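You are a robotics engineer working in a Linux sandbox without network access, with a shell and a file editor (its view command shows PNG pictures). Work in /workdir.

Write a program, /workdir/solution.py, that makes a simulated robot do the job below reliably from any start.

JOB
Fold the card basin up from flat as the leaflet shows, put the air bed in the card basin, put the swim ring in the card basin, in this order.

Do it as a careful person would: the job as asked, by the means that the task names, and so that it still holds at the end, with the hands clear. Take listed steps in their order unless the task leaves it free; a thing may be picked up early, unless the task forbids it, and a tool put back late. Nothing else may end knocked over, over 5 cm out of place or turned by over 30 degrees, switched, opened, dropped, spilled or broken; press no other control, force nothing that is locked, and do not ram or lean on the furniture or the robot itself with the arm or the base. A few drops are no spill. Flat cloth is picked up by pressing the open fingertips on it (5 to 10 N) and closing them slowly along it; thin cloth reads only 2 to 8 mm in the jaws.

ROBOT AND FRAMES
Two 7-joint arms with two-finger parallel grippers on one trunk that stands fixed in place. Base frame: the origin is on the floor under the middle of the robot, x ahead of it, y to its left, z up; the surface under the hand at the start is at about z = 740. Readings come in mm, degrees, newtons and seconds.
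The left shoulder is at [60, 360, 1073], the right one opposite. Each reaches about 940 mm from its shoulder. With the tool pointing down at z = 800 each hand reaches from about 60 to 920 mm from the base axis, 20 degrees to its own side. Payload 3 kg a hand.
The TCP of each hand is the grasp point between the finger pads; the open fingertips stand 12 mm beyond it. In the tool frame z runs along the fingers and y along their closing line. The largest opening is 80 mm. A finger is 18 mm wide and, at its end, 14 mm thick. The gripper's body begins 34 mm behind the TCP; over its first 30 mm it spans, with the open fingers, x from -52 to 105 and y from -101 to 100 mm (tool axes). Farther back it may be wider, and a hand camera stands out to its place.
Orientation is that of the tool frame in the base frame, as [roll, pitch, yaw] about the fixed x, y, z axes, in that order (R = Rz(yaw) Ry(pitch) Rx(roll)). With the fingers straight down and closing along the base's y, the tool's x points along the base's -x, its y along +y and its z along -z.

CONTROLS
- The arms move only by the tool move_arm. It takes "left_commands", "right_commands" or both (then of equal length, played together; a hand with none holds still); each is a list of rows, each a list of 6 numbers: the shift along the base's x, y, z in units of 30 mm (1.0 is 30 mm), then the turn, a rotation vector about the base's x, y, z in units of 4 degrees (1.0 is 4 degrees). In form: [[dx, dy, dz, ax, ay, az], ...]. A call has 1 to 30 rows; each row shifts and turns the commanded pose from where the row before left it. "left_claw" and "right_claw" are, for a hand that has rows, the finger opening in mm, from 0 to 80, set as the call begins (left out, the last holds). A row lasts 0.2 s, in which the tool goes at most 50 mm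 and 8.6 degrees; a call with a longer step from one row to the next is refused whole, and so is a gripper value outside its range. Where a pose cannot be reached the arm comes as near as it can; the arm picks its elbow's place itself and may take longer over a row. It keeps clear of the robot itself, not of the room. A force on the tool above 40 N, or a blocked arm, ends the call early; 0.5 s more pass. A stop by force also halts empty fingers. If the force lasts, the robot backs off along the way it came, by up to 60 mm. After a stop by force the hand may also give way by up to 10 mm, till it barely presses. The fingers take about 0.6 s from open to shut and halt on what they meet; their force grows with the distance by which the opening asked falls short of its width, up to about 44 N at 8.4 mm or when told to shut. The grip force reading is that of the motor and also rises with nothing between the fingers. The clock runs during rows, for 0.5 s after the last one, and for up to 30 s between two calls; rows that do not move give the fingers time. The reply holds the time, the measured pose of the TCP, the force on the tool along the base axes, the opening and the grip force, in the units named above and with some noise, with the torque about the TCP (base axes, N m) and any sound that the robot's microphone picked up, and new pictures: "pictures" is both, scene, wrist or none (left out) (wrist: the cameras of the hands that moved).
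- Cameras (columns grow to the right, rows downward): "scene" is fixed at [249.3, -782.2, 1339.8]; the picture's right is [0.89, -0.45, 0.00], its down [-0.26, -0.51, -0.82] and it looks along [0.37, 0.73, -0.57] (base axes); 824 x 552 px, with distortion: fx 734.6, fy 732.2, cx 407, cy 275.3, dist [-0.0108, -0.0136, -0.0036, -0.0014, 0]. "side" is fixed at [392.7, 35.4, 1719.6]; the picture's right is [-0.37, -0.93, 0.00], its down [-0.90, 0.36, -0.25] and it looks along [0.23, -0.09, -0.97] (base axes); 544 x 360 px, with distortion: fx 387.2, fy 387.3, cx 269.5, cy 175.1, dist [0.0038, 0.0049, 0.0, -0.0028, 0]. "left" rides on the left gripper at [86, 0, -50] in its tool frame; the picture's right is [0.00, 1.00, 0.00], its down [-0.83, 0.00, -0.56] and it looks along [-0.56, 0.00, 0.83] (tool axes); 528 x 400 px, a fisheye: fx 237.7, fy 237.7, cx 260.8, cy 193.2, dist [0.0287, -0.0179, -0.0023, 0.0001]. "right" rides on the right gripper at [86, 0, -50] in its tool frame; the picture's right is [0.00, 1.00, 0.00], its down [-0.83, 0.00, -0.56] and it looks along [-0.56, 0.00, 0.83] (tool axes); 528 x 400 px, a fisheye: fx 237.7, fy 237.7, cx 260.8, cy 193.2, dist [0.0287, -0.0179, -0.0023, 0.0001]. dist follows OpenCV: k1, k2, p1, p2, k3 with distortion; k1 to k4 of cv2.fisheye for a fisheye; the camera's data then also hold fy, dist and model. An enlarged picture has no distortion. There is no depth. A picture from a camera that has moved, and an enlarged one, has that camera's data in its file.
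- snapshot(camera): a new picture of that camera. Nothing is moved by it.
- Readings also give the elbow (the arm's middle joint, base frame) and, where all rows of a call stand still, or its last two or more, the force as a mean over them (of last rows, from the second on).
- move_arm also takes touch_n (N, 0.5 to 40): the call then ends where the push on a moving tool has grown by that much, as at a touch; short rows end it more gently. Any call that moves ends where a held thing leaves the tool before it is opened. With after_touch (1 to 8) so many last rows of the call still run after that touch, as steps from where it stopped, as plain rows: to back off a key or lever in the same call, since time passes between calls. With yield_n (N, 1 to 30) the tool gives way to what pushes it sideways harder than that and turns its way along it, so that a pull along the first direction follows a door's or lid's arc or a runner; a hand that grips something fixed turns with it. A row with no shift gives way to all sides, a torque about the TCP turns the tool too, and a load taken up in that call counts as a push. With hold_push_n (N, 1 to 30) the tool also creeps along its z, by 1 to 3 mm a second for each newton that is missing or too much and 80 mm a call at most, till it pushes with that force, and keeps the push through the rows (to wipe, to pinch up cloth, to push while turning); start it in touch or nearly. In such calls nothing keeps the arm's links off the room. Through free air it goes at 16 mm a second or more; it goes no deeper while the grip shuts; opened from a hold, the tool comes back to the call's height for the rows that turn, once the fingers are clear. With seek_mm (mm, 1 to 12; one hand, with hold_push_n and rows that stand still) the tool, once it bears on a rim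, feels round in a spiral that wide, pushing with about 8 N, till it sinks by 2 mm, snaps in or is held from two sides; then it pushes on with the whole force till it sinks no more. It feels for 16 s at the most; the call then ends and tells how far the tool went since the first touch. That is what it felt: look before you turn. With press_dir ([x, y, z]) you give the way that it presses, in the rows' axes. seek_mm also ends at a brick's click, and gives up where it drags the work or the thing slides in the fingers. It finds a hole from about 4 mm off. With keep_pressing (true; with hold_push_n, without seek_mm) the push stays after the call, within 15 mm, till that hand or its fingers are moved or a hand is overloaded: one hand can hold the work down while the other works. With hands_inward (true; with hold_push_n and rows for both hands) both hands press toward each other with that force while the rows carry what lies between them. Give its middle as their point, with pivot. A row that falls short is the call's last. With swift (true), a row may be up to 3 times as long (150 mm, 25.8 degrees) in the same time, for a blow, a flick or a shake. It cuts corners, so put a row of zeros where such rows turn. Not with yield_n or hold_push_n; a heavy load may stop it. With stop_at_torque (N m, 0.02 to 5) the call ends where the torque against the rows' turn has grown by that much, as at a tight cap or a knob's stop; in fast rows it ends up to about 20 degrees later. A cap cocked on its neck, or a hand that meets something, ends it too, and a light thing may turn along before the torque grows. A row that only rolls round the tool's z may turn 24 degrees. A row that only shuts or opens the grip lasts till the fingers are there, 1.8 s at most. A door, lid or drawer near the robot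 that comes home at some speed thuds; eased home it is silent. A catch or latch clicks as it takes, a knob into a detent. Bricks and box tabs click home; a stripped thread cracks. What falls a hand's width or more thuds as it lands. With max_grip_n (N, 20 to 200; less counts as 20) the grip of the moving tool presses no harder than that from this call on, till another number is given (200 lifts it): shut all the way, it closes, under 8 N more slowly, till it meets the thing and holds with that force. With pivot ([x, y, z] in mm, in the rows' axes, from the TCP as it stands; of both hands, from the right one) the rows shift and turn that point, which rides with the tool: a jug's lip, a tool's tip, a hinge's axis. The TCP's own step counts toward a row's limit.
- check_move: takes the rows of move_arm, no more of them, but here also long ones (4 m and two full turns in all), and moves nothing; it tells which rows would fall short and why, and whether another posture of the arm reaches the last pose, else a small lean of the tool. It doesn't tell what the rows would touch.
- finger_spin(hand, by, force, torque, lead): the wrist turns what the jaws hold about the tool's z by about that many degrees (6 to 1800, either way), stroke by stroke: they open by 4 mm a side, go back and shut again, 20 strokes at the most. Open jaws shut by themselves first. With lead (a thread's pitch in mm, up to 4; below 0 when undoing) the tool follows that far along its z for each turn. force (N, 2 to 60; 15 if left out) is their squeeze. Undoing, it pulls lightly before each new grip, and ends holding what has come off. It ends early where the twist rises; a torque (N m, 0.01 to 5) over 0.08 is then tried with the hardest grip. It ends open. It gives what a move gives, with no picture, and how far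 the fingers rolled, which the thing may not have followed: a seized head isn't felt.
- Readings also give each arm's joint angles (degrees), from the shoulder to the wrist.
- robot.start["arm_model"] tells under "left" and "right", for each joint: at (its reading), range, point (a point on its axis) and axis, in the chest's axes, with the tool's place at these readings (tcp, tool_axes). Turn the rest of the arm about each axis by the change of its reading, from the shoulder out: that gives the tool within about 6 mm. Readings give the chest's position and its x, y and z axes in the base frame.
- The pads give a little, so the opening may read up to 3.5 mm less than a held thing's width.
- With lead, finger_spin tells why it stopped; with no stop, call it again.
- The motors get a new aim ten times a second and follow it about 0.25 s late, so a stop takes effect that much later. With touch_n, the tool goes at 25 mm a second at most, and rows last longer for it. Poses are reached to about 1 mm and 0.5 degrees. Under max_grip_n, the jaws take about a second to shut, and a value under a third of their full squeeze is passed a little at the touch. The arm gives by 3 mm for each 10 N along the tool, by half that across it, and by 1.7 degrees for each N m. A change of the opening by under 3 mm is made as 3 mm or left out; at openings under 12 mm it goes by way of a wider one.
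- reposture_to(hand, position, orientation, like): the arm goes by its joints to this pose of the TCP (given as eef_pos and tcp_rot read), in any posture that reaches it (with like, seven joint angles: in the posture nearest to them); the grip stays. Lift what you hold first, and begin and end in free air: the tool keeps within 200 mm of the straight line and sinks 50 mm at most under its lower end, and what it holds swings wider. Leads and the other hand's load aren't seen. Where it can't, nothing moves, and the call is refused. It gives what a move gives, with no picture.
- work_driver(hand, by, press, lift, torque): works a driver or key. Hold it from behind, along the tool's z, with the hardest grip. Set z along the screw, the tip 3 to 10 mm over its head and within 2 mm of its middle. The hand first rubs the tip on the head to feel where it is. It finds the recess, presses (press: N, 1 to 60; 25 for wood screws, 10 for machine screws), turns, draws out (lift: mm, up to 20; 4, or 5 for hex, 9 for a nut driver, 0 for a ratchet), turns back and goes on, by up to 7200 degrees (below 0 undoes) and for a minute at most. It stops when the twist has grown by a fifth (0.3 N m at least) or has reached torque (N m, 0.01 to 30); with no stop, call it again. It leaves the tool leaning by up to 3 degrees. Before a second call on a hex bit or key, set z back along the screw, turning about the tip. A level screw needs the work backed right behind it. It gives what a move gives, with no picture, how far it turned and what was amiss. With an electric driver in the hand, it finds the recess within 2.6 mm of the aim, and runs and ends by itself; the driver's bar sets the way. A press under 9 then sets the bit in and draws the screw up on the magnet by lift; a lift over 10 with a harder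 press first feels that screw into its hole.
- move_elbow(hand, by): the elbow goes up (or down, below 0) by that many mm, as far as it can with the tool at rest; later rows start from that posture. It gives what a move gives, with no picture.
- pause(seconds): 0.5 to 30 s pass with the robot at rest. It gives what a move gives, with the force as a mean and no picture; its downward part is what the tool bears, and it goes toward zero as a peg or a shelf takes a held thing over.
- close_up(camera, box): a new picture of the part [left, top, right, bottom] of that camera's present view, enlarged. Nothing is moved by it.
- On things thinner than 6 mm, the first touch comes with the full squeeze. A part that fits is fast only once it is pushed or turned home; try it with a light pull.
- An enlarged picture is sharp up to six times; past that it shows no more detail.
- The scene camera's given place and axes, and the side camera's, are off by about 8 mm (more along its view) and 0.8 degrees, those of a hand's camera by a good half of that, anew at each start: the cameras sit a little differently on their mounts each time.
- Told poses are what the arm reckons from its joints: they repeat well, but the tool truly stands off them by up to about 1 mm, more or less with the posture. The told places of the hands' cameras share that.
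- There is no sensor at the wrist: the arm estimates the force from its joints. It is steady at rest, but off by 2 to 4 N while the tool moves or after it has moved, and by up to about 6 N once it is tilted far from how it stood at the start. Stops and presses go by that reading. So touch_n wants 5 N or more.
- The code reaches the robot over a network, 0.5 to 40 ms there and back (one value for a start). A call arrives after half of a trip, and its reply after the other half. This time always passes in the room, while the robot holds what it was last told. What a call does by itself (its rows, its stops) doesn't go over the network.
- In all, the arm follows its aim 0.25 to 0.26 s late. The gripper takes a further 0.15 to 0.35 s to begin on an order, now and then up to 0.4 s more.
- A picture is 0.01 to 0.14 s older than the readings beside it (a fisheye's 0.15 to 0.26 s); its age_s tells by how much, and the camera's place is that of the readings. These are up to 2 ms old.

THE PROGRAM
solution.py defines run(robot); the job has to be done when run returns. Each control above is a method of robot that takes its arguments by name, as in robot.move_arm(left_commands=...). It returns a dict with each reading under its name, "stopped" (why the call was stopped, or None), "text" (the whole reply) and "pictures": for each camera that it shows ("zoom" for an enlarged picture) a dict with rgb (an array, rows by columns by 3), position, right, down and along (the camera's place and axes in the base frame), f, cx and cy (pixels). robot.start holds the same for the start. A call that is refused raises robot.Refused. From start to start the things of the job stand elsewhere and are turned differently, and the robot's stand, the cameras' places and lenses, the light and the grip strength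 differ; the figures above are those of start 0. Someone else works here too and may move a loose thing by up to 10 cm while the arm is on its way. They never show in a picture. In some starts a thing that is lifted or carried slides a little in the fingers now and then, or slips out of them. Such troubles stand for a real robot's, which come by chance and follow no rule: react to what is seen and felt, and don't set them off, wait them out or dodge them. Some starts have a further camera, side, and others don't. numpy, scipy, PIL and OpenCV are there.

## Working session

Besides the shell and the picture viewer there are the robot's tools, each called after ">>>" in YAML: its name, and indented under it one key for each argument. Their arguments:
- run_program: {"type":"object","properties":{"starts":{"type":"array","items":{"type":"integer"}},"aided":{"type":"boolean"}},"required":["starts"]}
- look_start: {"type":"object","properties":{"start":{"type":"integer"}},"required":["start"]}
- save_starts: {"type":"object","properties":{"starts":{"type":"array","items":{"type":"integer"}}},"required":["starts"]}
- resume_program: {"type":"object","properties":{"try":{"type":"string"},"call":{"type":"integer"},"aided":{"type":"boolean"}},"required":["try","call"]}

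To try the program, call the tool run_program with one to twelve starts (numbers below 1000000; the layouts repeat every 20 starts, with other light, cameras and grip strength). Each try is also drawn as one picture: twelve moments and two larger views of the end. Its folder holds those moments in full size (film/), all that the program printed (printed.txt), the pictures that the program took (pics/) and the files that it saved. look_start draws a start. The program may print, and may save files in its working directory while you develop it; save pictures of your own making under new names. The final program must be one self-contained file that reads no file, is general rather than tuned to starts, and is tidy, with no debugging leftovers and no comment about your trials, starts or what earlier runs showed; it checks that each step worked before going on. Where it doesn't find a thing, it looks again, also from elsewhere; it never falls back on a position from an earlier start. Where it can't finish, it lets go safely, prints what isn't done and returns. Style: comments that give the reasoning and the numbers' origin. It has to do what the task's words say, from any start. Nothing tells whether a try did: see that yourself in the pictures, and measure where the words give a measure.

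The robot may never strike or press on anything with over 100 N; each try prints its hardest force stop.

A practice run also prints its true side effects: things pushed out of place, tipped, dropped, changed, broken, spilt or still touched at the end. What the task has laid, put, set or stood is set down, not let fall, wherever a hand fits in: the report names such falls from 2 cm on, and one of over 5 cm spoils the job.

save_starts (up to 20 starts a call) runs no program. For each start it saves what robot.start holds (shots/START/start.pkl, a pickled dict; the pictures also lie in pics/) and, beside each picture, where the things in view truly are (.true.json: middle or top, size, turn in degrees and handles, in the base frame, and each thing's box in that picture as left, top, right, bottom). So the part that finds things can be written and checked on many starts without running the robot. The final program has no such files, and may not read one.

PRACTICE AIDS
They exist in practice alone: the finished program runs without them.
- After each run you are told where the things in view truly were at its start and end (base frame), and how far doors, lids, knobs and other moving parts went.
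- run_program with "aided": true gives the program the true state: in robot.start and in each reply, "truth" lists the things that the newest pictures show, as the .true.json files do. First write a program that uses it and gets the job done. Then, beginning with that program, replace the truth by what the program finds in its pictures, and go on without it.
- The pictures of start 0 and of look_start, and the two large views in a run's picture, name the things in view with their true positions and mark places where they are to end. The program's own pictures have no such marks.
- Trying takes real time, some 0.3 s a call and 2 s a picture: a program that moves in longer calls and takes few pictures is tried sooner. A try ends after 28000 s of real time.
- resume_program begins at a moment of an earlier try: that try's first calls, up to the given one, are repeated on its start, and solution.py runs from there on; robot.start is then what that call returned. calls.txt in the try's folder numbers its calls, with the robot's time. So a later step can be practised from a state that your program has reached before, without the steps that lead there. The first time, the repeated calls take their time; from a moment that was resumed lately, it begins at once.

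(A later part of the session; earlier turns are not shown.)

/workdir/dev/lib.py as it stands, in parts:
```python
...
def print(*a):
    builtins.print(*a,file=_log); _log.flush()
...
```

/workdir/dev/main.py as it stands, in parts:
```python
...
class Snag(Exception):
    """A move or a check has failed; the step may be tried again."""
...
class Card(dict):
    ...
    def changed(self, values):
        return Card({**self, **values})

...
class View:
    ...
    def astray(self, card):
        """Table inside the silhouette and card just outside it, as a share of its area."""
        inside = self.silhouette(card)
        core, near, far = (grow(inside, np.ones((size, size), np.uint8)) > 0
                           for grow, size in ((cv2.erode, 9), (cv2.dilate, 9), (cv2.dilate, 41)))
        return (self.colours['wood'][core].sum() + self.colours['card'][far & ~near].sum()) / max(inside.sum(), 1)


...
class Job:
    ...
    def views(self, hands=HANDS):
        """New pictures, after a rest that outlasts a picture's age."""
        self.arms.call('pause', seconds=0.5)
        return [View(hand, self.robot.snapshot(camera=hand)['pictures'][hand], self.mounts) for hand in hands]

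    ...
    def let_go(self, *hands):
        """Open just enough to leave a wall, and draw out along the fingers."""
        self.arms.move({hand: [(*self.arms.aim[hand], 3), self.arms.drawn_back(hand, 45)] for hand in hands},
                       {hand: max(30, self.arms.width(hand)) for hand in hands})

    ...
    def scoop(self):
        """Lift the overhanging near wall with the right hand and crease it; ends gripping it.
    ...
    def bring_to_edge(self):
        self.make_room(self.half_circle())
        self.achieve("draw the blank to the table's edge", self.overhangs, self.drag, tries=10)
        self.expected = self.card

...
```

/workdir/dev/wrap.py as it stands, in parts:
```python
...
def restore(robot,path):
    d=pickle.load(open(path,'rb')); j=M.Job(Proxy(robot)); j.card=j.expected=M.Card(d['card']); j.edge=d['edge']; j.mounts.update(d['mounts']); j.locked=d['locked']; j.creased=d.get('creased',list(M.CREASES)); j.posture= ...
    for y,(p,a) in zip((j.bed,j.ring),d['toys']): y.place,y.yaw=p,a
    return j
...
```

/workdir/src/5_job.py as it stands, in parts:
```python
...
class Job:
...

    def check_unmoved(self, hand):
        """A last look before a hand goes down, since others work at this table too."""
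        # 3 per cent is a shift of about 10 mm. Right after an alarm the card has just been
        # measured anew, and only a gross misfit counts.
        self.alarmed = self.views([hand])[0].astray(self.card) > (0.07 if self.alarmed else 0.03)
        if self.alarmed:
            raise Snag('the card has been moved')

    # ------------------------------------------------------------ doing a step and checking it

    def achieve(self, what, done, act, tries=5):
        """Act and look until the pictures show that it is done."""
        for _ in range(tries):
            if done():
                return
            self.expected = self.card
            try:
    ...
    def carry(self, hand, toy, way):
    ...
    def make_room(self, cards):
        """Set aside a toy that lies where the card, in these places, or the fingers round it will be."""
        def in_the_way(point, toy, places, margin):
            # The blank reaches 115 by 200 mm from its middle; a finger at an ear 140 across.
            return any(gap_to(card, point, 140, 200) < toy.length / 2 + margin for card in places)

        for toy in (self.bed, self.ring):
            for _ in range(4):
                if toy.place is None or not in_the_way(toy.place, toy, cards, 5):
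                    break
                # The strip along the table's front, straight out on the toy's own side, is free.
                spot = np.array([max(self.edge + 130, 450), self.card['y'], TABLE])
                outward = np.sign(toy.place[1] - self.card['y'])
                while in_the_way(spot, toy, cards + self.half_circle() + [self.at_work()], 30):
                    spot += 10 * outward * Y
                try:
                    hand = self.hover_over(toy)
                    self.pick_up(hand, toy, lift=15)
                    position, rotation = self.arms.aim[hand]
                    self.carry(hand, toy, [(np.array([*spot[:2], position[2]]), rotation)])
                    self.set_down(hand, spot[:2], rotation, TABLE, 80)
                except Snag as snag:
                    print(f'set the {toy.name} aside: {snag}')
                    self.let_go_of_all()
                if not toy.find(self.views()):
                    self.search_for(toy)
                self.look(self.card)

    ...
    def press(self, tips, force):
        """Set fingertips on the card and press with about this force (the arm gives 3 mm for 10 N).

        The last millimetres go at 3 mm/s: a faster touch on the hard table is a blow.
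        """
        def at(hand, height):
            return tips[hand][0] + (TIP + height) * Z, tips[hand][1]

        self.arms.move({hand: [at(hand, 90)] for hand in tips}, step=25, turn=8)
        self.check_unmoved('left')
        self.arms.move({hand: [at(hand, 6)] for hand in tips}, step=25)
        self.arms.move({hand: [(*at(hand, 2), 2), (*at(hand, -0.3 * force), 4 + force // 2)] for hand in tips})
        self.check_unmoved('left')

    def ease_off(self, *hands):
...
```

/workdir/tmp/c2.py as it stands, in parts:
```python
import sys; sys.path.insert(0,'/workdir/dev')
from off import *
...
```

```bash
cd /workdir && sed -n '/== #51/,$p' runs/084*/log.txt | cut -c1-170 | sed 's/ E 0 0 0 0 R 0 0 0 L 0 0 0//' | grep -v stand_by:68[37] | tail -n +12 | head -60
```

```text
!! lift the first long wall: held thing left (probe)
#62 [178] let_go:808 l:(368,134,854) F(0,-1,-2) w29.8 s33(135,133,-32,-104) 
#63 [178] stand_by:689 l:(368,134,870) F(0,1,-1) w29.8 s30(134,140,-33,-111) 
#64 [180] stand_by:690 l:(394,169,881) F(0,0,-1) w79.6 s16(129,164,-33,-170) r:(450,-356,955) F(-2,-1,0) w80.0 s56(151,-59,68,-46) >> left hand out of reach, approached a
!! free the hands: a pose is out of reach
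#65 [186] recover:803 l:(450,520,1000) F(1,0,-1) w79.6 s68(142,-62,82,-67) 
#66 [187] recover:803 r:(449,-521,1000) F(0,0,-2) w80.0 s69(142,-62,82,-66) 
#67 [188] stand_by:689 
#68 [191] stand_by:690 l:(449,242,900) F(0,-1,-2) w79.6 s55(149,-67,62,-27) r:(450,-158,900) F(-1,0,0) w80.0 s51(143,-64,60,-19) 
#69 [192] stand_by:693 l:(450,242,900) F(2,0,-1) w79.6 s35(151,-52,46,-36) 
#70 [193] stand_by:693 r:(450,-158,900) F(-1,0,0) w80.0 s32(145,-48,45,-28) 
#74 [198] views_from_front:697 l:(450,176,930) F(0,0,-2) w79.6 s16(148,-25,40,44) r:(450,-104,930) F(-1,0,0) w80.0 s10(143,-16,39,45) 
== #77 look est (417.3,38.4,-91.0) W 57 2   bed(460,-324)e(-3,5) ring(534,341)e(2,-2)
        true (418.0,37.0,-91.0) W 58 0
#78 [203] park:1112 r:(450,-520,1001) F(-1,0,0) w80.0 s64(142,-59,79,-68) 
#79 [206] turn_first_wall_away:1143 l:(450,177,931) F(1,-1,-2) w79.6 s-2(150,4,37,22) 
#80 [208] take_wall:1060 l:(364,149,869) F(-1,1,0) w29.8 s-1(162,81,29,-44) 
#   unmoved left 0.001
#83 [210] take_wall:1062 l:(364,130,774) F(-2,3,0) w29.8 s3(151,104,26,-70) 
#84 [212] shut_on_wall:1068 l:(364,129,775) F(-2,2,2) w1.7 s3(151,104,26,-70) 
#85 [213] take_wall:1064 l:(364,118,780) F(-2,1,4) w1.7 s3(152,75,7,-31) 
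#86 [216] swing_round:1128 l:(413,137,810) F(-1,0,-1) w1.7 s-0(150,35,21,-34) 
#87 [217] swing_round:1128 l:(413,137,810) F(-1,1,-1) w13.9 s-0(150,34,21,-34) 
!! lift the first long wall: held thing left (probe)
#88 [220] let_go:808 l:(418,145,854) F(-1,0,-2) w29.8 s-0(151,27,28,-29) 
#89 [220] stand_by:689 l:(418,145,870) F(0,0,-1) w29.8 s-0(151,24,30,-26) 
#90 [223] stand_by:690 l:(450,238,901) F(0,-2,-2) w79.8 s1(154,-2,31,-71) r:(450,-161,901) F(-1,-1,1) w80.0 s43(144,-59,54,-22) 
#91 [227] stand_by:693 l:(450,238,900) F(1,-1,-1) w79.8 s35(150,-52,46,-36) 
#92 [228] stand_by:693 r:(450,-162,900) F(-1,0,0) w80.0 s32(146,-49,45,-28) 
#96 [233] views_from_front:697 l:(450,176,930) F(1,-2,-2) w79.8 s17(148,-26,40,44) r:(450,-104,930) F(0,-1,0) w80.0 s10(142,-17,39,45) 
== #99 look est (409.9,37.6,-123.1) W 58 1   bed(460,-324)e(-3,5) ring(533,340)e(1,-2)
        true (410.0,36.0,-123.0) W 58 0
#100 [238] park:1112 r:(450,-520,1000) F(1,0,0) w80.0 s64(142,-59,79,-68) 
#101 [241] turn_first_wall_away:1143 l:(450,175,930) F(0,0,-2) w79.8 s-2(150,4,37,22) 
#102 [243] take_wall:1060 l:(423,158,871) F(-2,2,-1) w30.2 s1(146,44,46,-49) 
#   unmoved left 0.001
#105 [246] take_wall:1062 l:(412,143,774) F(-3,2,0) w30.2 s6(143,53,33,-59) 
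#106 [247] shut_on_wall:1068 l:(412,143,775) F(-3,1,2) w1.7 s6(143,53,33,-59) 
#107 [248] take_wall:1064 l:(406,133,780) F(-1,0,2) w1.7 s3(149,39,17,-38) 
#108 [253] swing_round:1128 l:(490,105,780) F(0,1,-1) w1.7 s3(126,6,40,-67) 
#109 [255] let_go:808 l:(503,106,823) F(1,0,-3) w29.8 s3(124,6,46,-67) 
#110 [256] stand_by:689 l:(502,105,870) F(0,-1,-2) w29.8 s2(124,6,52,-67) 
#111 [259] stand_by:690 l:(450,238,899) F(2,0,-2) w79.6 s-0(155,0,30,-73) r:(450,-162,900) F(0,0,2) w80.0 s44(144,-59,54,-22) 
#112 [263] stand_by:693 l:(450,238,900) F(-1,-1,-1) w79.6 s35(150,-52,46,-36) 
#113 [264] stand_by:693 r:(450,-162,900) F(0,0,0) w80.0 s33(146,-49,45,-29) 
== #116 look est (410.0,49.3,179.4) W 57 2   bed(460,-324)e(-3,5) ring(533,340)e(1,-3)
        true (410.0,49.0,180.0) W 58 0 E 0 0 0 1 R 0 0 0 L 0 0 0
!! ok (410.0,49.3,-0.6) W 2 57
!! edge (410.0,49.3,-0.6) W 2 57
```

```bash
cd /workdir && ls runs/079_start20/*.pkl | head -2 && cat > solution.py <<'E'
import sys; sys.path.insert(0,'/workdir/dev'); import wrap, main as M, numpy as np
from main import *
def run(robot):
    j=wrap.restore(robot,'/workdir/runs/079_start20/state_011.pkl')
    def chk(hand):
        v=j.views([hand])[0]; c=j.card
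        f=lambda dx,dy,da: f"{v.astray(c.changed({'x':c['x']+dx,'y':c['y']+dy,'yaw':c['yaw']+da})):.3f}"
        print(f"z{j.arms.aim[hand][0][2]:.0f}",f(0,0,0),'|',*[f(*d) for d in((15,0,0),(-15,0,0),(0,15,0),(0,-15,0),(0,0,6))],'|',*[f(*d) for d in((40,0,0),(-40,0,0),(0,40,0),(0,-40,0))])
    j.check_unmoved=chk
    j.bring_to_edge(); j.scoop(); j.let_go('right')
E
```

```text
runs/079_start20/state_011.pkl
runs/079_start20/state_032.pkl
```

>>> resume_program:
  try: "079_start20"
  call: 11
  aided: true

```text
start 20: the program ran to its end; ended at 147 s after 79 calls; force stops 0; side effects: none; picture: runs/085_start20/film.png
truly, at the start (base frame, mm): card basin middle [687.0, -103.0, 741.0], turned -135.0 degrees; air bed middle [637.0, -419.0, 749.0], turned 126.0 degrees; card basin top [690.0, -106.0, 742.0], turned -135.0 degrees; swim ring middle [621.0, 143.0, 749.0], turned -82.0 degrees; card basin front wall middle [622.0, -37.0, 741.0], turned to 0.0 degrees (shut 90.0, open 0.0); card basin right inner wall middle [562.0, -226.0, 741.0], turned to 0.0 degrees (shut 90.0, open 0.0); card basin left front ear middle [715.0, 52.0, 741.0], turned to 0.0 degrees (shut 90.0, open 0.0); card basin right back ear middle [659.0, -258.0, 741.0], turned to 0.0 degrees (shut 90.0, open 0.0); card basin right wall top middle [580.0, -208.0, 741.0], turned to 0.0 degrees (shut 90.0, open 0.0); card basin right outer wall middle [598.0, -190.0, 741.0], turned to 0.0 degrees (shut 90.0, open 0.0); card basin right front ear middle [532.0, -129.0, 741.0], turned to 0.0 degrees (shut 90.0, open 0.0); card basin left outer wall middle [776.0, -16.0, 741.0], turned to 0.0 degrees (shut 90.0, open 0.0); card basin back wall middle [752.0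, -169.0, 741.0], turned to -0.0 degrees (shut 90.0, open 0.0); card basin left wall top middle [794.0, 3.0, 741.0], turned to 0.0 degrees (shut 90.0, open 0.0); card basin left inner wall middle [812.0, 20.0, 741.0], turned to 0.0 degrees (shut 90.0, open 0.0)
truly, at the end (base frame, mm): card basin middle [512.0, 50.0, 741.0], turned -90.0 degrees; air bed middle [637.0, -419.0, 749.0], turned 126.0 degrees; card basin top [516.0, 50.0, 742.0], turned -90.0 degrees; swim ring middle [559.0, 346.0, 749.0], turned -82.0 degrees; card basin front wall middle [431.0, 51.0, 761.0], turned to 58.0 degrees (shut 90.0, open 0.0); card basin right front ear middle [431.0, -78.0, 760.0], turned to 0.0 degrees (shut 90.0, open 0.0); card basin right outer wall middle [511.0, -74.0, 741.0], turned to 0.3 degrees (shut 90.0, open 0.0); card basin right wall top middle [511.0, -100.0, 741.0], turned to 0.2 degrees (shut 90.0, open 0.0); card basin right inner wall middle [510.0, -125.0, 741.0], turned to -0.0 degrees (shut 90.0, open 0.0); card basin left front ear middle [432.0, 180.0, 760.0], turned to 0.0 degrees (shut 90.0, open 0.0); card basin back wall middle [604.0, 50.0, 741.0], turned to 0.2 degrees (shut 90.0, open 0.0); card basin right back ear middle [601.0, -79.0, 741.0], turned to 0.2 degrees (shut 90.0, open 0.0); card basin left outer wall middle [513.0, 175.0, 741.0], turned to 0.0 degrees (shut 90.0, open 0.0); card basin left wall top middle [513.0, 201.0, 741.0], turned to 0.2 degrees (shut 90.0, open 0.0); card basin left inner wall middle [513.0, 226.0, 741.0], turned to 0.0 degrees (shut 90.0, open 0.0); card basin left back ear middle [603.0, 178.0, 741.0], turned to 0.0 degrees (shut 90.0, open 0.0)
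truly, parts that move: card basin front wall turns from 90 (shut) to 0 (open) degrees: 0 at the start, 0 to 77.9 on the way, 58 at the end; card basin right inner wall turns from 90 (shut) to 0 (open) degrees: 0 at the start, 0 to 0 on the way, -0 at the end; card basin left front ear turns from 90 (shut) to 0 (open) degrees: 0 at the start, 0 to 0 on the way, 0 at the end; card basin right back ear turns from 90 (shut) to 0 (open) degrees: 0 at the start, 0 to 0.2 on the way, 0.2 at the end; card basin right wall top turns from 90 (shut) to 0 (open) degrees: 0 at the start, 0 to 0.2 on the way, 0.2 at the end; card basin right outer wall turns from 90 (shut) to 0 (open) degrees: 0 at the start, 0 to 0.3 on the way, 0.3 at the end; card basin right front ear turns from 90 (shut) to 0 (open) degrees: 0 at the start, 0 to 0 on the way, 0 at the end; card basin left outer wall turns from 90 (shut) to 0 (open) degrees: 0 at the start, 0 to 0 on the way, 0 at the end
z844 0.011 | 0.066 0.066 0.088 0.085 0.056 | 0.217 0.224 0.272 0.267
z750 0.009 | 0.127 0.133 0.200 0.172 0.133 | 0.190 0.263 0.451 0.229
z844 0.001 | 0.072 0.062 0.077 0.076 0.044 | 0.198 0.232 0.243 0.194
z750 0.004 | 0.126 0.096 0.187 0.149 0.081 | 0.216 0.233 0.378 0.208
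z844 0.003 | 0.062 0.043 0.011 0.019 0.026 | 0.165 0.084 0.034 0.097
z747 0.009 | 0.026 0.026 0.009 0.011 0.017 | 0.066 0.047 0.010 0.046
```

```bash
cd /workdir && python3 - <<'E'
p='src/5_job.py'; s=open(p).read()
a=s.index("    def check_unmoved(self, hand):"); b=s.index("    # ------------------------------------------------------------ doing a step")
s=s[:a]+'''    def check_unmoved(self, hand, limit=0.03):
        """A last look before a hand goes on, since others work at this table too.

        From above the card, 3 per cent astray is a shift of about 10 mm. Right after an
        alarm the card has just been measured anew, and only a gross misfit counts.
        """
        self.alarmed = self.views([hand])[0].astray(self.card) > limit + 0.04 * self.alarmed
        if self.alarmed:
            raise Snag('the card is not where it was seen')

'''+s[b:]
old="""4 + force // 2)] for hand in tips})
        self.check_unmoved('left')
"""
assert old in s
s=s.replace(old,"""4 + force // 2)] for hand in tips})
        self.check_unmoved('left', 0.1)     # from this near, the same shift shows three times as much
""")
old="""                    self.carry(hand, toy, [(np.array([*spot[:2], position[2]]), rotation)])
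"""
assert old in s
s=s.replace(old,"""                    # Outward first, so that the toy goes round the card's corner.
                    self.carry(hand, toy, [(np.array([x, spot[1], position[2]]), rotation)
                                           for x in (position[0], spot[0])])
""")
open(p,'w').write(s)
E
./mk dev
```

```text
(no output)
```

>>> run_program:
  starts: [57,59,43,54,45,60]
  aided: true

```text
start 57: the program ran to its end; ended at 649 s after 386 calls; force stops 0; side effects: none; picture: runs/086_start57/film.png
truly, at the start (base frame, mm): card basin middle [541.0, 8.0, 741.0], turned 50.0 degrees; air bed middle [623.0, -210.0, 749.0], turned 155.0 degrees; card basin top [538.0, 11.0, 742.0], turned 50.0 degrees; swim ring middle [571.0, 335.0, 749.0], turned -59.0 degrees; card basin right back ear middle [554.0, 165.0, 741.0], turned to 0.0 degrees (shut 90.0, open 0.0); card basin left front ear middle [527.0, -148.0, 741.0], turned to 0.0 degrees (shut 90.0, open 0.0); card basin right inner wall middle [654.0, 143.0, 741.0], turned to 0.0 degrees (shut 90.0, open 0.0); card basin right wall top middle [638.0, 123.0, 741.0], turned to 0.0 degrees (shut 90.0, open 0.0); card basin left inner wall middle [427.0, -126.0, 741.0], turned to 0.0 degrees (shut 90.0, open 0.0); card basin left wall top middle [444.0, -107.0, 741.0], turned to 0.0 degrees (shut 90.0, open 0.0); card basin left outer wall middle [460.0, -87.0, 741.0], turned to 0.0 degrees (shut 90.0, open 0.0); card basin right outer wall middle [621.0, 103.0, 741.0], turned to 0.0 degrees (shut 90.0, open 0.0); card basin front wall middle [611.0, -51.0, 741.0], turned to 0.0 degrees (shut 90.0, open 0.0); card basin back wall middle [470.0, 68.0,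 741.0], turned to 0.0 degrees (shut 90.0, open 0.0); card basin left back ear middle [388.0, -32.0, 741.0], turned to 0.0 degrees (shut 90.0, open 0.0); card basin right front ear middle [693.0, 48.0, 741.0], turned to 0.0 degrees (shut 90.0, open 0.0)
truly, at the end (base frame, mm): card basin middle [475.0, 16.0, 741.0], turned -91.0 degrees; air bed middle [475.0, -19.0, 751.0], turned 89.0 degrees; card basin top [479.0, 16.0, 742.0], turned -91.0 degrees; swim ring middle [475.0, 60.0, 751.0], turned -150.0 degrees; card basin left wall top middle [476.0, 115.0, 788.0], turned to 89.0 degrees (shut 90.0, open 0.0); card basin right wall top middle [473.0, -82.0, 788.0], turned to 88.9 degrees (shut 90.0, open 0.0); card basin left outer wall middle [476.0, 117.0, 765.0], turned to 89.4 degrees (shut 90.0, open 0.0); card basin right outer wall middle [473.0, -85.0, 765.0], turned to 89.4 degrees (shut 90.0, open 0.0); card basin left front ear middle [438.0, 115.0, 763.0], turned to 89.6 degrees (shut 90.0, open 0.0); card basin left inner wall middle [476.0, 112.0, 765.0], turned to 90.1 degrees (shut 90.0, open 0.0); card basin right inner wall middle [474.0, -80.0, 765.0], turned to 90.2 degrees (shut 90.0, open 0.0); card basin right front ear middle [435.0, -82.0, 763.0], turned to 89.6 degrees (shut 90.0, open 0.0); card basin right back ear middle [512.0, -83.0, 763.0], turned to 89.6 degrees (shut 90.0, open 0.0); card basin left back ear middle [515.0, 114.0, 763.0], turned to 89.6 degrees (shut 90.0, open 0.0); card basin front wall middle [406.0, 17.0, 765.0], turned to 89.3 degrees (shut 90.0, open 0.0); card basin back wall middle [544.0, 15.0, 765.0], turned to 89.3 degrees (shut 90.0, open 0.0)
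truly, parts that move: card basin right back ear turns from 90 (shut) to 0 (open) degrees: 0 at the start, -13 to 152.5 on the way, 89.6 at the end; card basin left front ear turns from 90 (shut) to 0 (open) degrees: 0 at the start, -9.6 to 152.9 on the way, 89.6 at the end; card basin right inner wall turns from 90 (shut) to 0 (open) degrees: 0 at the start, 0 to 104.4 on the way, 90.2 at the end; card basin right wall top turns from 90 (shut) to 0 (open) degrees: 0 at the start, 0 to 104.2 on the way, 88.9 at the end; card basin left inner wall turns from 90 (shut) to 0 (open) degrees: 0 at the start, 0 to 96.9 on the way, 90.1 at the end; card basin left wall top turns from 90 (shut) to 0 (open) degrees: 0 at the start, 0 to 104.1 on the way, 89 at the end; card basin left outer wall turns from 90 (shut) to 0 (open) degrees: 0 at the start, 0 to 90.5 on the way, 89.4 at the end; card basin right outer wall turns from 90 (shut) to 0 (open) degrees: 0 at the start, 0 to 90.5 on the way, 89.4 at the end
Done: the basin is folded, with the air bed and the swim ring in it.

start 59: the program ran to its end; ended at 620 s after 352 calls; force stops 0; side effects: none; picture: runs/086_start59/film.png
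truly, at the start (base frame, mm): card basin middle [572.0, -54.0, 741.0], turned -71.0 degrees; air bed middle [640.0, -287.0, 749.0], turned 135.0 degrees; card basin top [576.0, -52.0, 742.0], turned -71.0 degrees; swim ring middle [628.0, 300.0, 749.0], turned -109.0 degrees; card basin right inner wall middle [630.0, -220.0, 741.0], turned to 0.0 degrees (shut 90.0, open 0.0); card basin left back ear middle [616.0, 98.0, 741.0], turned to 0.0 degrees (shut 90.0, open 0.0); card basin left inner wall middle [515.0, 112.0, 741.0], turned to 0.0 degrees (shut 90.0, open 0.0); card basin right wall top middle [622.0, -196.0, 741.0], turned to 0.0 degrees (shut 90.0, open 0.0); card basin left wall top middle [523.0, 88.0, 741.0], turned to 0.0 degrees (shut 90.0, open 0.0); card basin right front ear middle [529.0, -205.0, 741.0], turned to 0.0 degrees (shut 90.0, open 0.0); card basin left outer wall middle [532.0, 64.0, 741.0], turned to 0.0 degrees (shut 90.0, open 0.0); card basin right outer wall middle [613.0, -171.0, 741.0], turned to 0.0 degrees (shut 90.0, open 0.0); tower staircase middle [725.0, -500.0, 775.0], turned -90.0 degrees; card basin right back ear middle [700.0, -146.0, 741.0], turned to 0.0 degrees (shut 90.0, open 0.0); card basin left front ear middle [445.0, 38.0, 741.0], turned to 0.0 degrees (shut 90.0, open 0.0); card basin back wall middle [659.0, -24.0, 741.0], turned to -0.0 degrees (shut 90.0, open 0.0)
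truly, at the end (base frame, mm): card basin middle [471.0, 21.0, 741.0], turned 89.0 degrees; air bed middle [471.0, -13.0, 751.0], turned 90.0 degrees; card basin top [467.0, 21.0, 742.0], turned 89.0 degrees; swim ring middle [472.0, 65.0, 751.0], turned 160.0 degrees; card basin left wall top middle [471.0, -78.0, 788.0], turned to 88.5 degrees (shut 90.0, open 0.0); card basin right wall top middle [472.0, 120.0, 788.0], turned to 89.0 degrees (shut 90.0, open 0.0); card basin left outer wall middle [471.0, -80.0, 765.0], turned to 89.4 degrees (shut 90.0, open 0.0); card basin right outer wall middle [472.0, 122.0, 765.0], turned to 89.4 degrees (shut 90.0, open 0.0); card basin left back ear middle [432.0, -77.0, 763.0], turned to 89.6 degrees (shut 90.0, open 0.0); card basin left inner wall middle [471.0, -75.0, 765.0], turned to 90.6 degrees (shut 90.0, open 0.0); card basin right back ear middle [434.0, 120.0, 763.0], turned to 89.6 degrees (shut 90.0, open 0.0); card basin right inner wall middle [472.0, 117.0, 765.0], turned to 90.9 degrees (shut 90.0, open 0.0); card basin left front ear middle [509.0, -78.0, 763.0], turned to 89.6 degrees (shut 90.0, open 0.0); card basin right front ear middle [511.0, 119.0, 763.0], turned to 89.6 degrees (shut 90.0, open 0.0); card basin back wall middle [403.0, 22.0, 765.0], turned to 89.3 degrees (shut 90.0, open 0.0); card basin front wall middle [540.0, 20.0, 765.0], turned to 89.3 degrees (shut 90.0, open 0.0)
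truly, parts that move: card basin right inner wall turns from 90 (shut) to 0 (open) degrees: 0 at the start, 0 to 106.2 on the way, 90.9 at the end; card basin left back ear turns from 90 (shut) to 0 (open) degrees: 0 at the start, -9.4 to 152.8 on the way, 89.6 at the end; card basin left inner wall turns from 90 (shut) to 0 (open) degrees: 0 at the start, 0 to 98.7 on the way, 90.6 at the end; card basin right wall top turns from 90 (shut) to 0 (open) degrees: 0 at the start, 0 to 104 on the way, 89 at the end; card basin left wall top turns from 90 (shut) to 0 (open) degrees: 0 at the start, 0 to 104.1 on the way, 88.5 at the end; card basin right front ear turns from 90 (shut) to 0 (open) degrees: 0 at the start, -9.9 to 151.1 on the way, 89.6 at the end; card basin left outer wall turns from 90 (shut) to 0 (open) degrees: 0 at the start, 0 to 90.5 on the way, 89.4 at the end; card basin right outer wall turns from 90 (shut) to 0 (open) degrees: 0 at the start, -0.2 to 90.5 on the way, 89.4 at the end
Done: the basin is folded, with the air bed and the swim ring in it.

start 43: the program ran to its end; ended at 659 s after 376 calls; force stops 0; side effects: none; picture: runs/086_start43/film.png
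truly, at the start (base frame, mm): card basin middle [568.0, -106.0, 741.0], turned 92.0 degrees; air bed middle [601.0, -362.0, 749.0], turned 178.0 degrees; card basin top [565.0, -106.0, 742.0], turned 92.0 degrees; swim ring middle [513.0, 273.0, 749.0], turned -103.0 degrees; card basin left back ear middle [483.0, -238.0, 741.0], turned to 0.0 degrees (shut 90.0, open 0.0); card basin left inner wall middle [576.0, -282.0, 741.0], turned to 0.0 degrees (shut 90.0, open 0.0); card basin right inner wall middle [561.0, 69.0, 741.0], turned to 0.0 degrees (shut 90.0, open 0.0); card basin left wall top middle [575.0, -256.0, 741.0], turned to 0.0 degrees (shut 90.0, open 0.0); card basin leaflet middle [800.0, -11.0, 873.0], turned -81.0 degrees; card basin right front ear middle [654.0, 26.0, 741.0], turned to 0.0 degrees (shut 90.0, open 0.0); card basin left outer wall middle [574.0, -230.0, 741.0], turned to 0.0 degrees (shut 90.0, open 0.0); card basin right wall top middle [562.0, 44.0, 741.0], turned to 0.0 degrees (shut 90.0, open 0.0); card basin right outer wall middle [563.0, 18.0, 741.0], turned to 0.0 degrees (shut 90.0, open 0.0); card basin back wall middle [476.0, -110.0, 741.0], turned to -0.0 degrees (shut 90.0, open 0.0); card basin left front ear middle [664.0, -231.0, 741.0], turned to 0.0 degrees (shut 90.0, open 0.0); card basin right back ear middle [473.0, 19.0, 741.0], turned to 0.0 degrees (shut 90.0, open 0.0)
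truly, at the end (base frame, mm): card basin middle [422.0, 18.0, 741.0], turned -87.0 degrees; air bed middle [426.0, -19.0, 751.0], turned 93.0 degrees; card basin top [426.0, 19.0, 742.0], turned -87.0 degrees; swim ring middle [420.0, 60.0, 751.0], turned 170.0 degrees; card basin right wall top middle [427.0, -80.0, 788.0], turned to 88.7 degrees (shut 90.0, open 0.0); card basin left wall top middle [417.0, 117.0, 788.0], turned to 90.6 degrees (shut 90.0, open 0.0); card basin right outer wall middle [427.0, -82.0, 765.0], turned to 89.4 degrees (shut 90.0, open 0.0); card basin left back ear middle [456.0, 119.0, 763.0], turned to 89.6 degrees (shut 90.0, open 0.0); card basin left outer wall middle [417.0, 119.0, 765.0], turned to 89.4 degrees (shut 90.0, open 0.0); card basin right back ear middle [465.0, -78.0, 763.0], turned to 89.6 degrees (shut 90.0, open 0.0); card basin right inner wall middle [427.0, -77.0, 765.0], turned to 90.4 degrees (shut 90.0, open 0.0); card basin left inner wall middle [417.0, 115.0, 765.0], turned to 89.5 degrees (shut 90.0, open 0.0); card basin right front ear middle [388.0, -82.0, 763.0], turned to 89.6 degrees (shut 90.0, open 0.0); card basin left front ear middle [379.0, 115.0, 763.0], turned to 89.6 degrees (shut 90.0, open 0.0); card basin back wall middle [491.0, 22.0, 765.0], turned to 89.3 degrees (shut 90.0, open 0.0); card basin front wall middle [353.0, 15.0, 765.0], turned to 89.3 degrees (shut 90.0, open 0.0)
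truly, parts that move: card basin left back ear turns from 90 (shut) to 0 (open) degrees: 0 at the start, -9.1 to 151.9 on the way, 89.6 at the end; card basin left inner wall turns from 90 (shut) to 0 (open) degrees: 0 at the start, 0 to 105.4 on the way, 89.5 at the end; card basin right inner wall turns from 90 (shut) to 0 (open) degrees: 0 at the start, 0 to 102.5 on the way, 90.4 at the end; card basin left wall top turns from 90 (shut) to 0 (open) degrees: 0 at the start, 0 to 103.8 on the way, 90.6 at the end; card basin right front ear turns from 90 (shut) to 0 (open) degrees: 0 at the start, -10.4 to 151.8 on the way, 89.6 at the end; card basin left outer wall turns from 90 (shut) to 0 (open) degrees: 0 at the start, 0 to 90.5 on the way, 89.4 at the end; card basin right wall top turns from 90 (shut) to 0 (open) degrees: 0 at the start, 0 to 103.6 on the way, 88.7 at the end; card basin right outer wall turns from 90 (shut) to 0 (open) degrees: 0 at the start, 0 to 90.5 on the way, 89.4 at the end
Done: the basin is folded, with the air bed and the swim ring in it.

start 54: the program ran to its end; ended at 707 s after 413 calls; force stops 1, the hardest at 40 N; side effects: none; picture: runs/086_start54/film.png
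truly, at the start (base frame, mm): card basin middle [587.0, -91.0, 741.0], turned 89.0 degrees; air bed middle [606.0, -419.0, 749.0], turned -4.0 degrees; card basin top [583.0, -91.0, 742.0], turned 89.0 degrees; swim ring middle [623.0, 168.0, 749.0], turned -88.0 degrees; card basin right inner wall middle [591.0, 85.0, 741.0], turned to 0.0 degrees (shut 90.0, open 0.0); card basin right wall top middle [590.0, 59.0, 741.0], turned to 0.0 degrees (shut 90.0, open 0.0); card basin right outer wall middle [590.0, 33.0, 741.0], turned to 0.0 degrees (shut 90.0, open 0.0); card basin right back ear middle [499.0, 40.0, 741.0], turned to 0.0 degrees (shut 90.0, open 0.0); card basin left inner wall middle [583.0, -267.0, 741.0], turned to 0.0 degrees (shut 90.0, open 0.0); card basin right front ear middle [680.0, 35.0, 741.0], turned to 0.0 degrees (shut 90.0, open 0.0); card basin left wall top middle [583.0, -241.0, 741.0], turned to 0.0 degrees (shut 90.0, open 0.0); card basin left back ear middle [493.0, -217.0, 741.0], turned to 0.0 degrees (shut 90.0, open 0.0); card basin left outer wall middle [584.0, -215.0, 741.0], turned to 0.0 degrees (shut 90.0, open 0.0); card basin back wall middle [495.0, -89.0, 741.0], turned to -0.0 degrees (shut 90.0, open 0.0); card basin left front ear middle [674.0, -222.0, 741.0], turned to 0.0 degrees (shut 90.0, open 0.0); card basin front wall middle [679.0, -93.0, 741.0], turned to 0.0 degrees (shut 90.0, open 0.0)
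truly, at the end (base frame, mm): card basin middle [518.0, 19.0, 741.0], turned -90.0 degrees; air bed middle [517.0, -17.0, 751.0], turned -90.0 degrees; card basin top [522.0, 19.0, 742.0], turned -90.0 degrees; swim ring middle [518.0, 63.0, 751.0], turned -177.0 degrees; card basin right wall top middle [518.0, -79.0, 788.0], turned to 88.9 degrees (shut 90.0, open 0.0); card basin left wall top middle [517.0, 118.0, 788.0], turned to 89.7 degrees (shut 90.0, open 0.0); card basin right outer wall middle [518.0, -82.0, 765.0], turned to 89.4 degrees (shut 90.0, open 0.0); card basin right front ear middle [480.0, -80.0, 763.0], turned to 89.6 degrees (shut 90.0, open 0.0); card basin left outer wall middle [517.0, 120.0, 765.0], turned to 89.4 degrees (shut 90.0, open 0.0); card basin right inner wall middle [518.0, -77.0, 765.0], turned to 90.2 degrees (shut 90.0, open 0.0); card basin left front ear middle [478.0, 118.0, 763.0], turned to 89.6 degrees (shut 90.0, open 0.0); card basin left inner wall middle [517.0, 115.0, 765.0], turned to 89.4 degrees (shut 90.0, open 0.0); card basin right back ear middle [557.0, -79.0, 763.0], turned to 89.6 degrees (shut 90.0, open 0.0); card basin left back ear middle [555.0, 118.0, 763.0], turned to 89.6 degrees (shut 90.0, open 0.0); card basin front wall middle [449.0, 19.0, 765.0], turned to 89.3 degrees (shut 90.0, open 0.0); card basin back wall middle [586.0, 20.0, 765.0], turned to 89.3 degrees (shut 90.0, open 0.0)
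truly, parts that move: card basin right inner wall turns from 90 (shut) to 0 (open) degrees: 0 at the start, 0 to 105 on the way, 90.2 at the end; card basin right wall top turns from 90 (shut) to 0 (open) degrees: 0 at the start, 0 to 104.1 on the way, 88.9 at the end; card basin right outer wall turns from 90 (shut) to 0 (open) degrees: 0 at the start, 0 to 90.5 on the way, 89.4 at the end; card basin right back ear turns from 90 (shut) to 0 (open) degrees: 0 at the start, -9 to 153 on the way, 89.6 at the end; card basin left inner wall turns from 90 (shut) to 0 (open) degrees: 0 at the start, 0 to 96.6 on the way, 89.4 at the end; card basin right front ear turns from 90 (shut) to 0 (open) degrees: 0 at the start, -10.7 to 152.7 on the way, 89.6 at the end; card basin left wall top turns from 90 (shut) to 0 (open) degrees: 0 at the start, 0 to 103.5 on the way, 89.7 at the end; card basin left back ear turns from 90 (shut) to 0 (open) degrees: 0 at the start, -9 to 152.2 on the way, 89.6 at the end
lift the first long wall: stopped in row 1 (left hand): the force on the tool passed its limit at 40 N (the readings are from after the stop); the commanded pose is now the measured one
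Done: the basin is folded, with the air bed and the swim ring in it.

start 45: the program ran to its end; ended at 705 s after 412 calls; force stops 0; side effects: none; picture: runs/086_start45/film.png
truly, at the start (base frame, mm): card basin middle [648.0, -113.0, 741.0], turned -57.0 degrees; air bed middle [564.0, -360.0, 749.0], turned -71.0 degrees; card basin top [652.0, -111.0, 742.0], turned -57.0 degrees; swim ring middle [587.0, 233.0, 749.0], turned -116.0 degrees; card basin right front ear middle [642.0, -270.0, 741.0], turned to 0.0 degrees (shut 90.0, open 0.0); card basin left back ear middle [654.0, 44.0, 741.0], turned to 0.0 degrees (shut 90.0, open 0.0); card basin front wall middle [571.0, -163.0, 741.0], turned to 0.0 degrees (shut 90.0, open 0.0); card basin left inner wall middle [553.0, 34.0, 741.0], turned to 0.0 degrees (shut 90.0, open 0.0); card basin left wall top middle [567.0, 13.0, 741.0], turned to 0.0 degrees (shut 90.0, open 0.0); card basin right outer wall middle [716.0, -218.0, 741.0], turned to 0.0 degrees (shut 90.0, open 0.0); card basin left outer wall middle [581.0, -9.0, 741.0], turned to 0.0 degrees (shut 90.0, open 0.0); card basin right wall top middle [730.0, -239.0, 741.0], turned to 0.0 degrees (shut 90.0, open 0.0); card basin right inner wall middle [744.0, -261.0, 741.0], turned to 0.0 degrees (shut 90.0, open 0.0); tower staircase middle [725.0, -550.0, 775.0], turned -90.0 degrees; card basin back wall middle [726.0, -63.0, 741.0], turned to -0.0 degrees (shut 90.0, open 0.0); card basin left front ear middle [502.0, -55.0, 741.0], turned to 0.0 degrees (shut 90.0, open 0.0)
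truly, at the end (base frame, mm): card basin middle [467.0, 21.0, 741.0], turned 89.0 degrees; air bed middle [465.0, -13.0, 751.0], turned -91.0 degrees; card basin top [463.0, 21.0, 742.0], turned 89.0 degrees; swim ring middle [467.0, 66.0, 751.0], turned 154.0 degrees; card basin left wall top middle [466.0, -78.0, 788.0], turned to 89.0 degrees (shut 90.0, open 0.0); card basin right wall top middle [468.0, 119.0, 788.0], turned to 89.1 degrees (shut 90.0, open 0.0); card basin left outer wall middle [466.0, -80.0, 765.0], turned to 89.4 degrees (shut 90.0, open 0.0); card basin right outer wall middle [468.0, 122.0, 765.0], turned to 89.4 degrees (shut 90.0, open 0.0); card basin left inner wall middle [466.0, -75.0, 765.0], turned to 90.1 degrees (shut 90.0, open 0.0); card basin left back ear middle [427.0, -78.0, 763.0], turned to 89.6 degrees (shut 90.0, open 0.0); card basin right back ear middle [429.0, 120.0, 763.0], turned to 89.6 degrees (shut 90.0, open 0.0); card basin right inner wall middle [468.0, 116.0, 765.0], turned to 90.0 degrees (shut 90.0, open 0.0); card basin left front ear middle [504.0, -78.0, 763.0], turned to 89.6 degrees (shut 90.0, open 0.0); card basin right front ear middle [506.0, 119.0, 763.0], turned to 89.6 degrees (shut 90.0, open 0.0); card basin back wall middle [398.0, 21.0, 765.0], turned to 89.3 degrees (shut 90.0, open 0.0); card basin front wall middle [535.0, 20.0, 765.0], turned to 89.3 degrees (shut 90.0, open 0.0)
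truly, parts that move: card basin right front ear turns from 90 (shut) to 0 (open) degrees: 0 at the start, -11.6 to 152.2 on the way, 89.6 at the end; card basin left back ear turns from 90 (shut) to 0 (open) degrees: 0 at the start, -10 to 152.7 on the way, 89.6 at the end; card basin front wall turns from 90 (shut) to 0 (open) degrees: 0 at the start, 0 to 146.5 on the way, 89.3 at the end; card basin left inner wall turns from 90 (shut) to 0 (open) degrees: 0 at the start, 0 to 103.3 on the way, 90.1 at the end; card basin left wall top turns from 90 (shut) to 0 (open) degrees: 0 at the start, 0 to 104 on the way, 89 at the end; card basin right outer wall turns from 90 (shut) to 0 (open) degrees: 0 at the start, -0.5 to 90.5 on the way, 89.4 at the end; card basin left outer wall turns from 90 (shut) to 0 (open) degrees: 0 at the start, 0 to 90.5 on the way, 89.4 at the end; card basin right wall top turns from 90 (shut) to 0 (open) degrees: 0 at the start, 0 to 104.1 on the way, 89.1 at the end
set the air bed aside: a finger was stopped on its way down to the air bed
Done: the basin is folded, with the air bed and the swim ring in it.

start 60: the program ran to its end; ended at 673 s after 388 calls; force stops 0; side effects: none; picture: runs/086_start60/film.png
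truly, at the start (base frame, mm): card basin middle [687.0, -103.0, 741.0], turned -135.0 degrees; air bed middle [638.0, -418.0, 749.0], turned 126.0 degrees; card basin top [690.0, -106.0, 742.0], turned -135.0 degrees; swim ring middle [621.0, 143.0, 749.0], turned -82.0 degrees; card basin right inner wall middle [562.0, -226.0, 741.0], turned to 0.0 degrees (shut 90.0, open 0.0); card basin left front ear middle [715.0, 52.0, 741.0], turned to 0.0 degrees (shut 90.0, open 0.0); card basin front wall middle [622.0, -37.0, 741.0], turned to 0.0 degrees (shut 90.0, open 0.0); card basin right wall top middle [580.0, -208.0, 741.0], turned to 0.0 degrees (shut 90.0, open 0.0); card basin right front ear middle [532.0, -129.0, 741.0], turned to 0.0 degrees (shut 90.0, open 0.0); card basin right outer wall middle [598.0, -190.0, 741.0], turned to 0.0 degrees (shut 90.0, open 0.0); card basin right back ear middle [659.0, -257.0, 741.0], turned to 0.0 degrees (shut 90.0, open 0.0); card basin left outer wall middle [776.0, -15.0, 741.0], turned to 0.0 degrees (shut 90.0, open 0.0); card basin left wall top middle [794.0, 3.0, 741.0], turned to 0.0 degrees (shut 90.0, open 0.0)
truly, at the end (base frame, mm): card basin middle [523.0, 15.0, 741.0], turned 93.0 degrees; air bed middle [523.0, -18.0, 751.0], turned 92.0 degrees; card basin top [519.0, 15.0, 742.0], turned 93.0 degrees; swim ring middle [520.0, 60.0, 751.0], turned -169.0 degrees; card basin left wall top middle [528.0, -83.0, 788.0], turned to 89.0 degrees (shut 90.0, open 0.0); card basin right wall top middle [518.0, 114.0, 788.0], turned to 90.0 degrees (shut 90.0, open 0.0); card basin left back ear middle [489.0, -85.0, 763.0], turned to 89.6 degrees (shut 90.0, open 0.0); card basin left outer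 wall middle [528.0, -86.0, 765.0], turned to 89.4 degrees (shut 90.0, open 0.0); card basin right outer wall middle [517.0, 116.0, 765.0], turned to 89.4 degrees (shut 90.0, open 0.0); card basin left inner wall middle [527.0, -80.0, 765.0], turned to 90.1 degrees (shut 90.0, open 0.0); card basin right inner wall middle [518.0, 111.0, 765.0], turned to 89.1 degrees (shut 90.0, open 0.0); card basin right back ear middle [479.0, 112.0, 763.0], turned to 89.6 degrees (shut 90.0, open 0.0); card basin right front ear middle [556.0, 116.0, 763.0], turned to 89.6 degrees (shut 90.0, open 0.0); card basin left front ear middle [566.0, -81.0, 763.0], turned to 89.6 degrees (shut 90.0, open 0.0); card basin back wall middle [454.0, 12.0, 765.0], turned to 89.3 degrees (shut 90.0, open 0.0); card basin front wall middle [591.0, 19.0, 765.0], turned to 89.3 degrees (shut 90.0, open 0.0)
truly, parts that move: card basin right inner wall turns from 90 (shut) to 0 (open) degrees: 0 at the start, 0 to 96 on the way, 89.1 at the end; card basin left front ear turns from 90 (shut) to 0 (open) degrees: 0 at the start, -9.1 to 151.1 on the way, 89.6 at the end; card basin front wall turns from 90 (shut) to 0 (open) degrees: 0 at the start, 0 to 145.3 on the way, 89.3 at the end; card basin right wall top turns from 90 (shut) to 0 (open) degrees: 0 at the start, 0 to 103.9 on the way, 90 at the end; card basin right front ear turns from 90 (shut) to 0 (open) degrees: 0 at the start, -9.1 to 150.4 on the way, 89.6 at the end; card basin right outer wall turns from 90 (shut) to 0 (open) degrees: 0 at the start, -0.2 to 90.5 on the way, 89.4 at the end; card basin right back ear turns from 90 (shut) to 0 (open) degrees: 0 at the start, -11.4 to 150.5 on the way, 89.6 at the end; card basin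 left outer wall turns from 90 (shut) to 0 (open) degrees: 0 at the start, 0 to 90.5 on the way, 89.4 at the end
Done: the basin is folded, with the air bed and the swim ring in it.
```

```bash
cd /workdir && ./trb 086
```

```text
### runs/086_start43/
### runs/086_start45/
!! set the air bed aside: a finger was stopped on its way down to the air bed
### runs/086_start54/
#67 [110] shut_on_wall:1072 l:(515,108,754) F(1,1,1) w75.9 s61(124,-84,59,-12) r:(430,-3,778) F(-1,2,3) w2.0 s32(132,-97,42,27) >> stopped in row 1 (left hand): the force on the tool passed its limit at 40 N 
!! lift the first long wall: stopped in row 1 (left hand): the force on the tool passed its limit at 40 N 
### runs/086_start57/
### runs/086_start59/
### runs/086_start60/
0.011 0.011 0.012 0.013 0.017 0.018 
```

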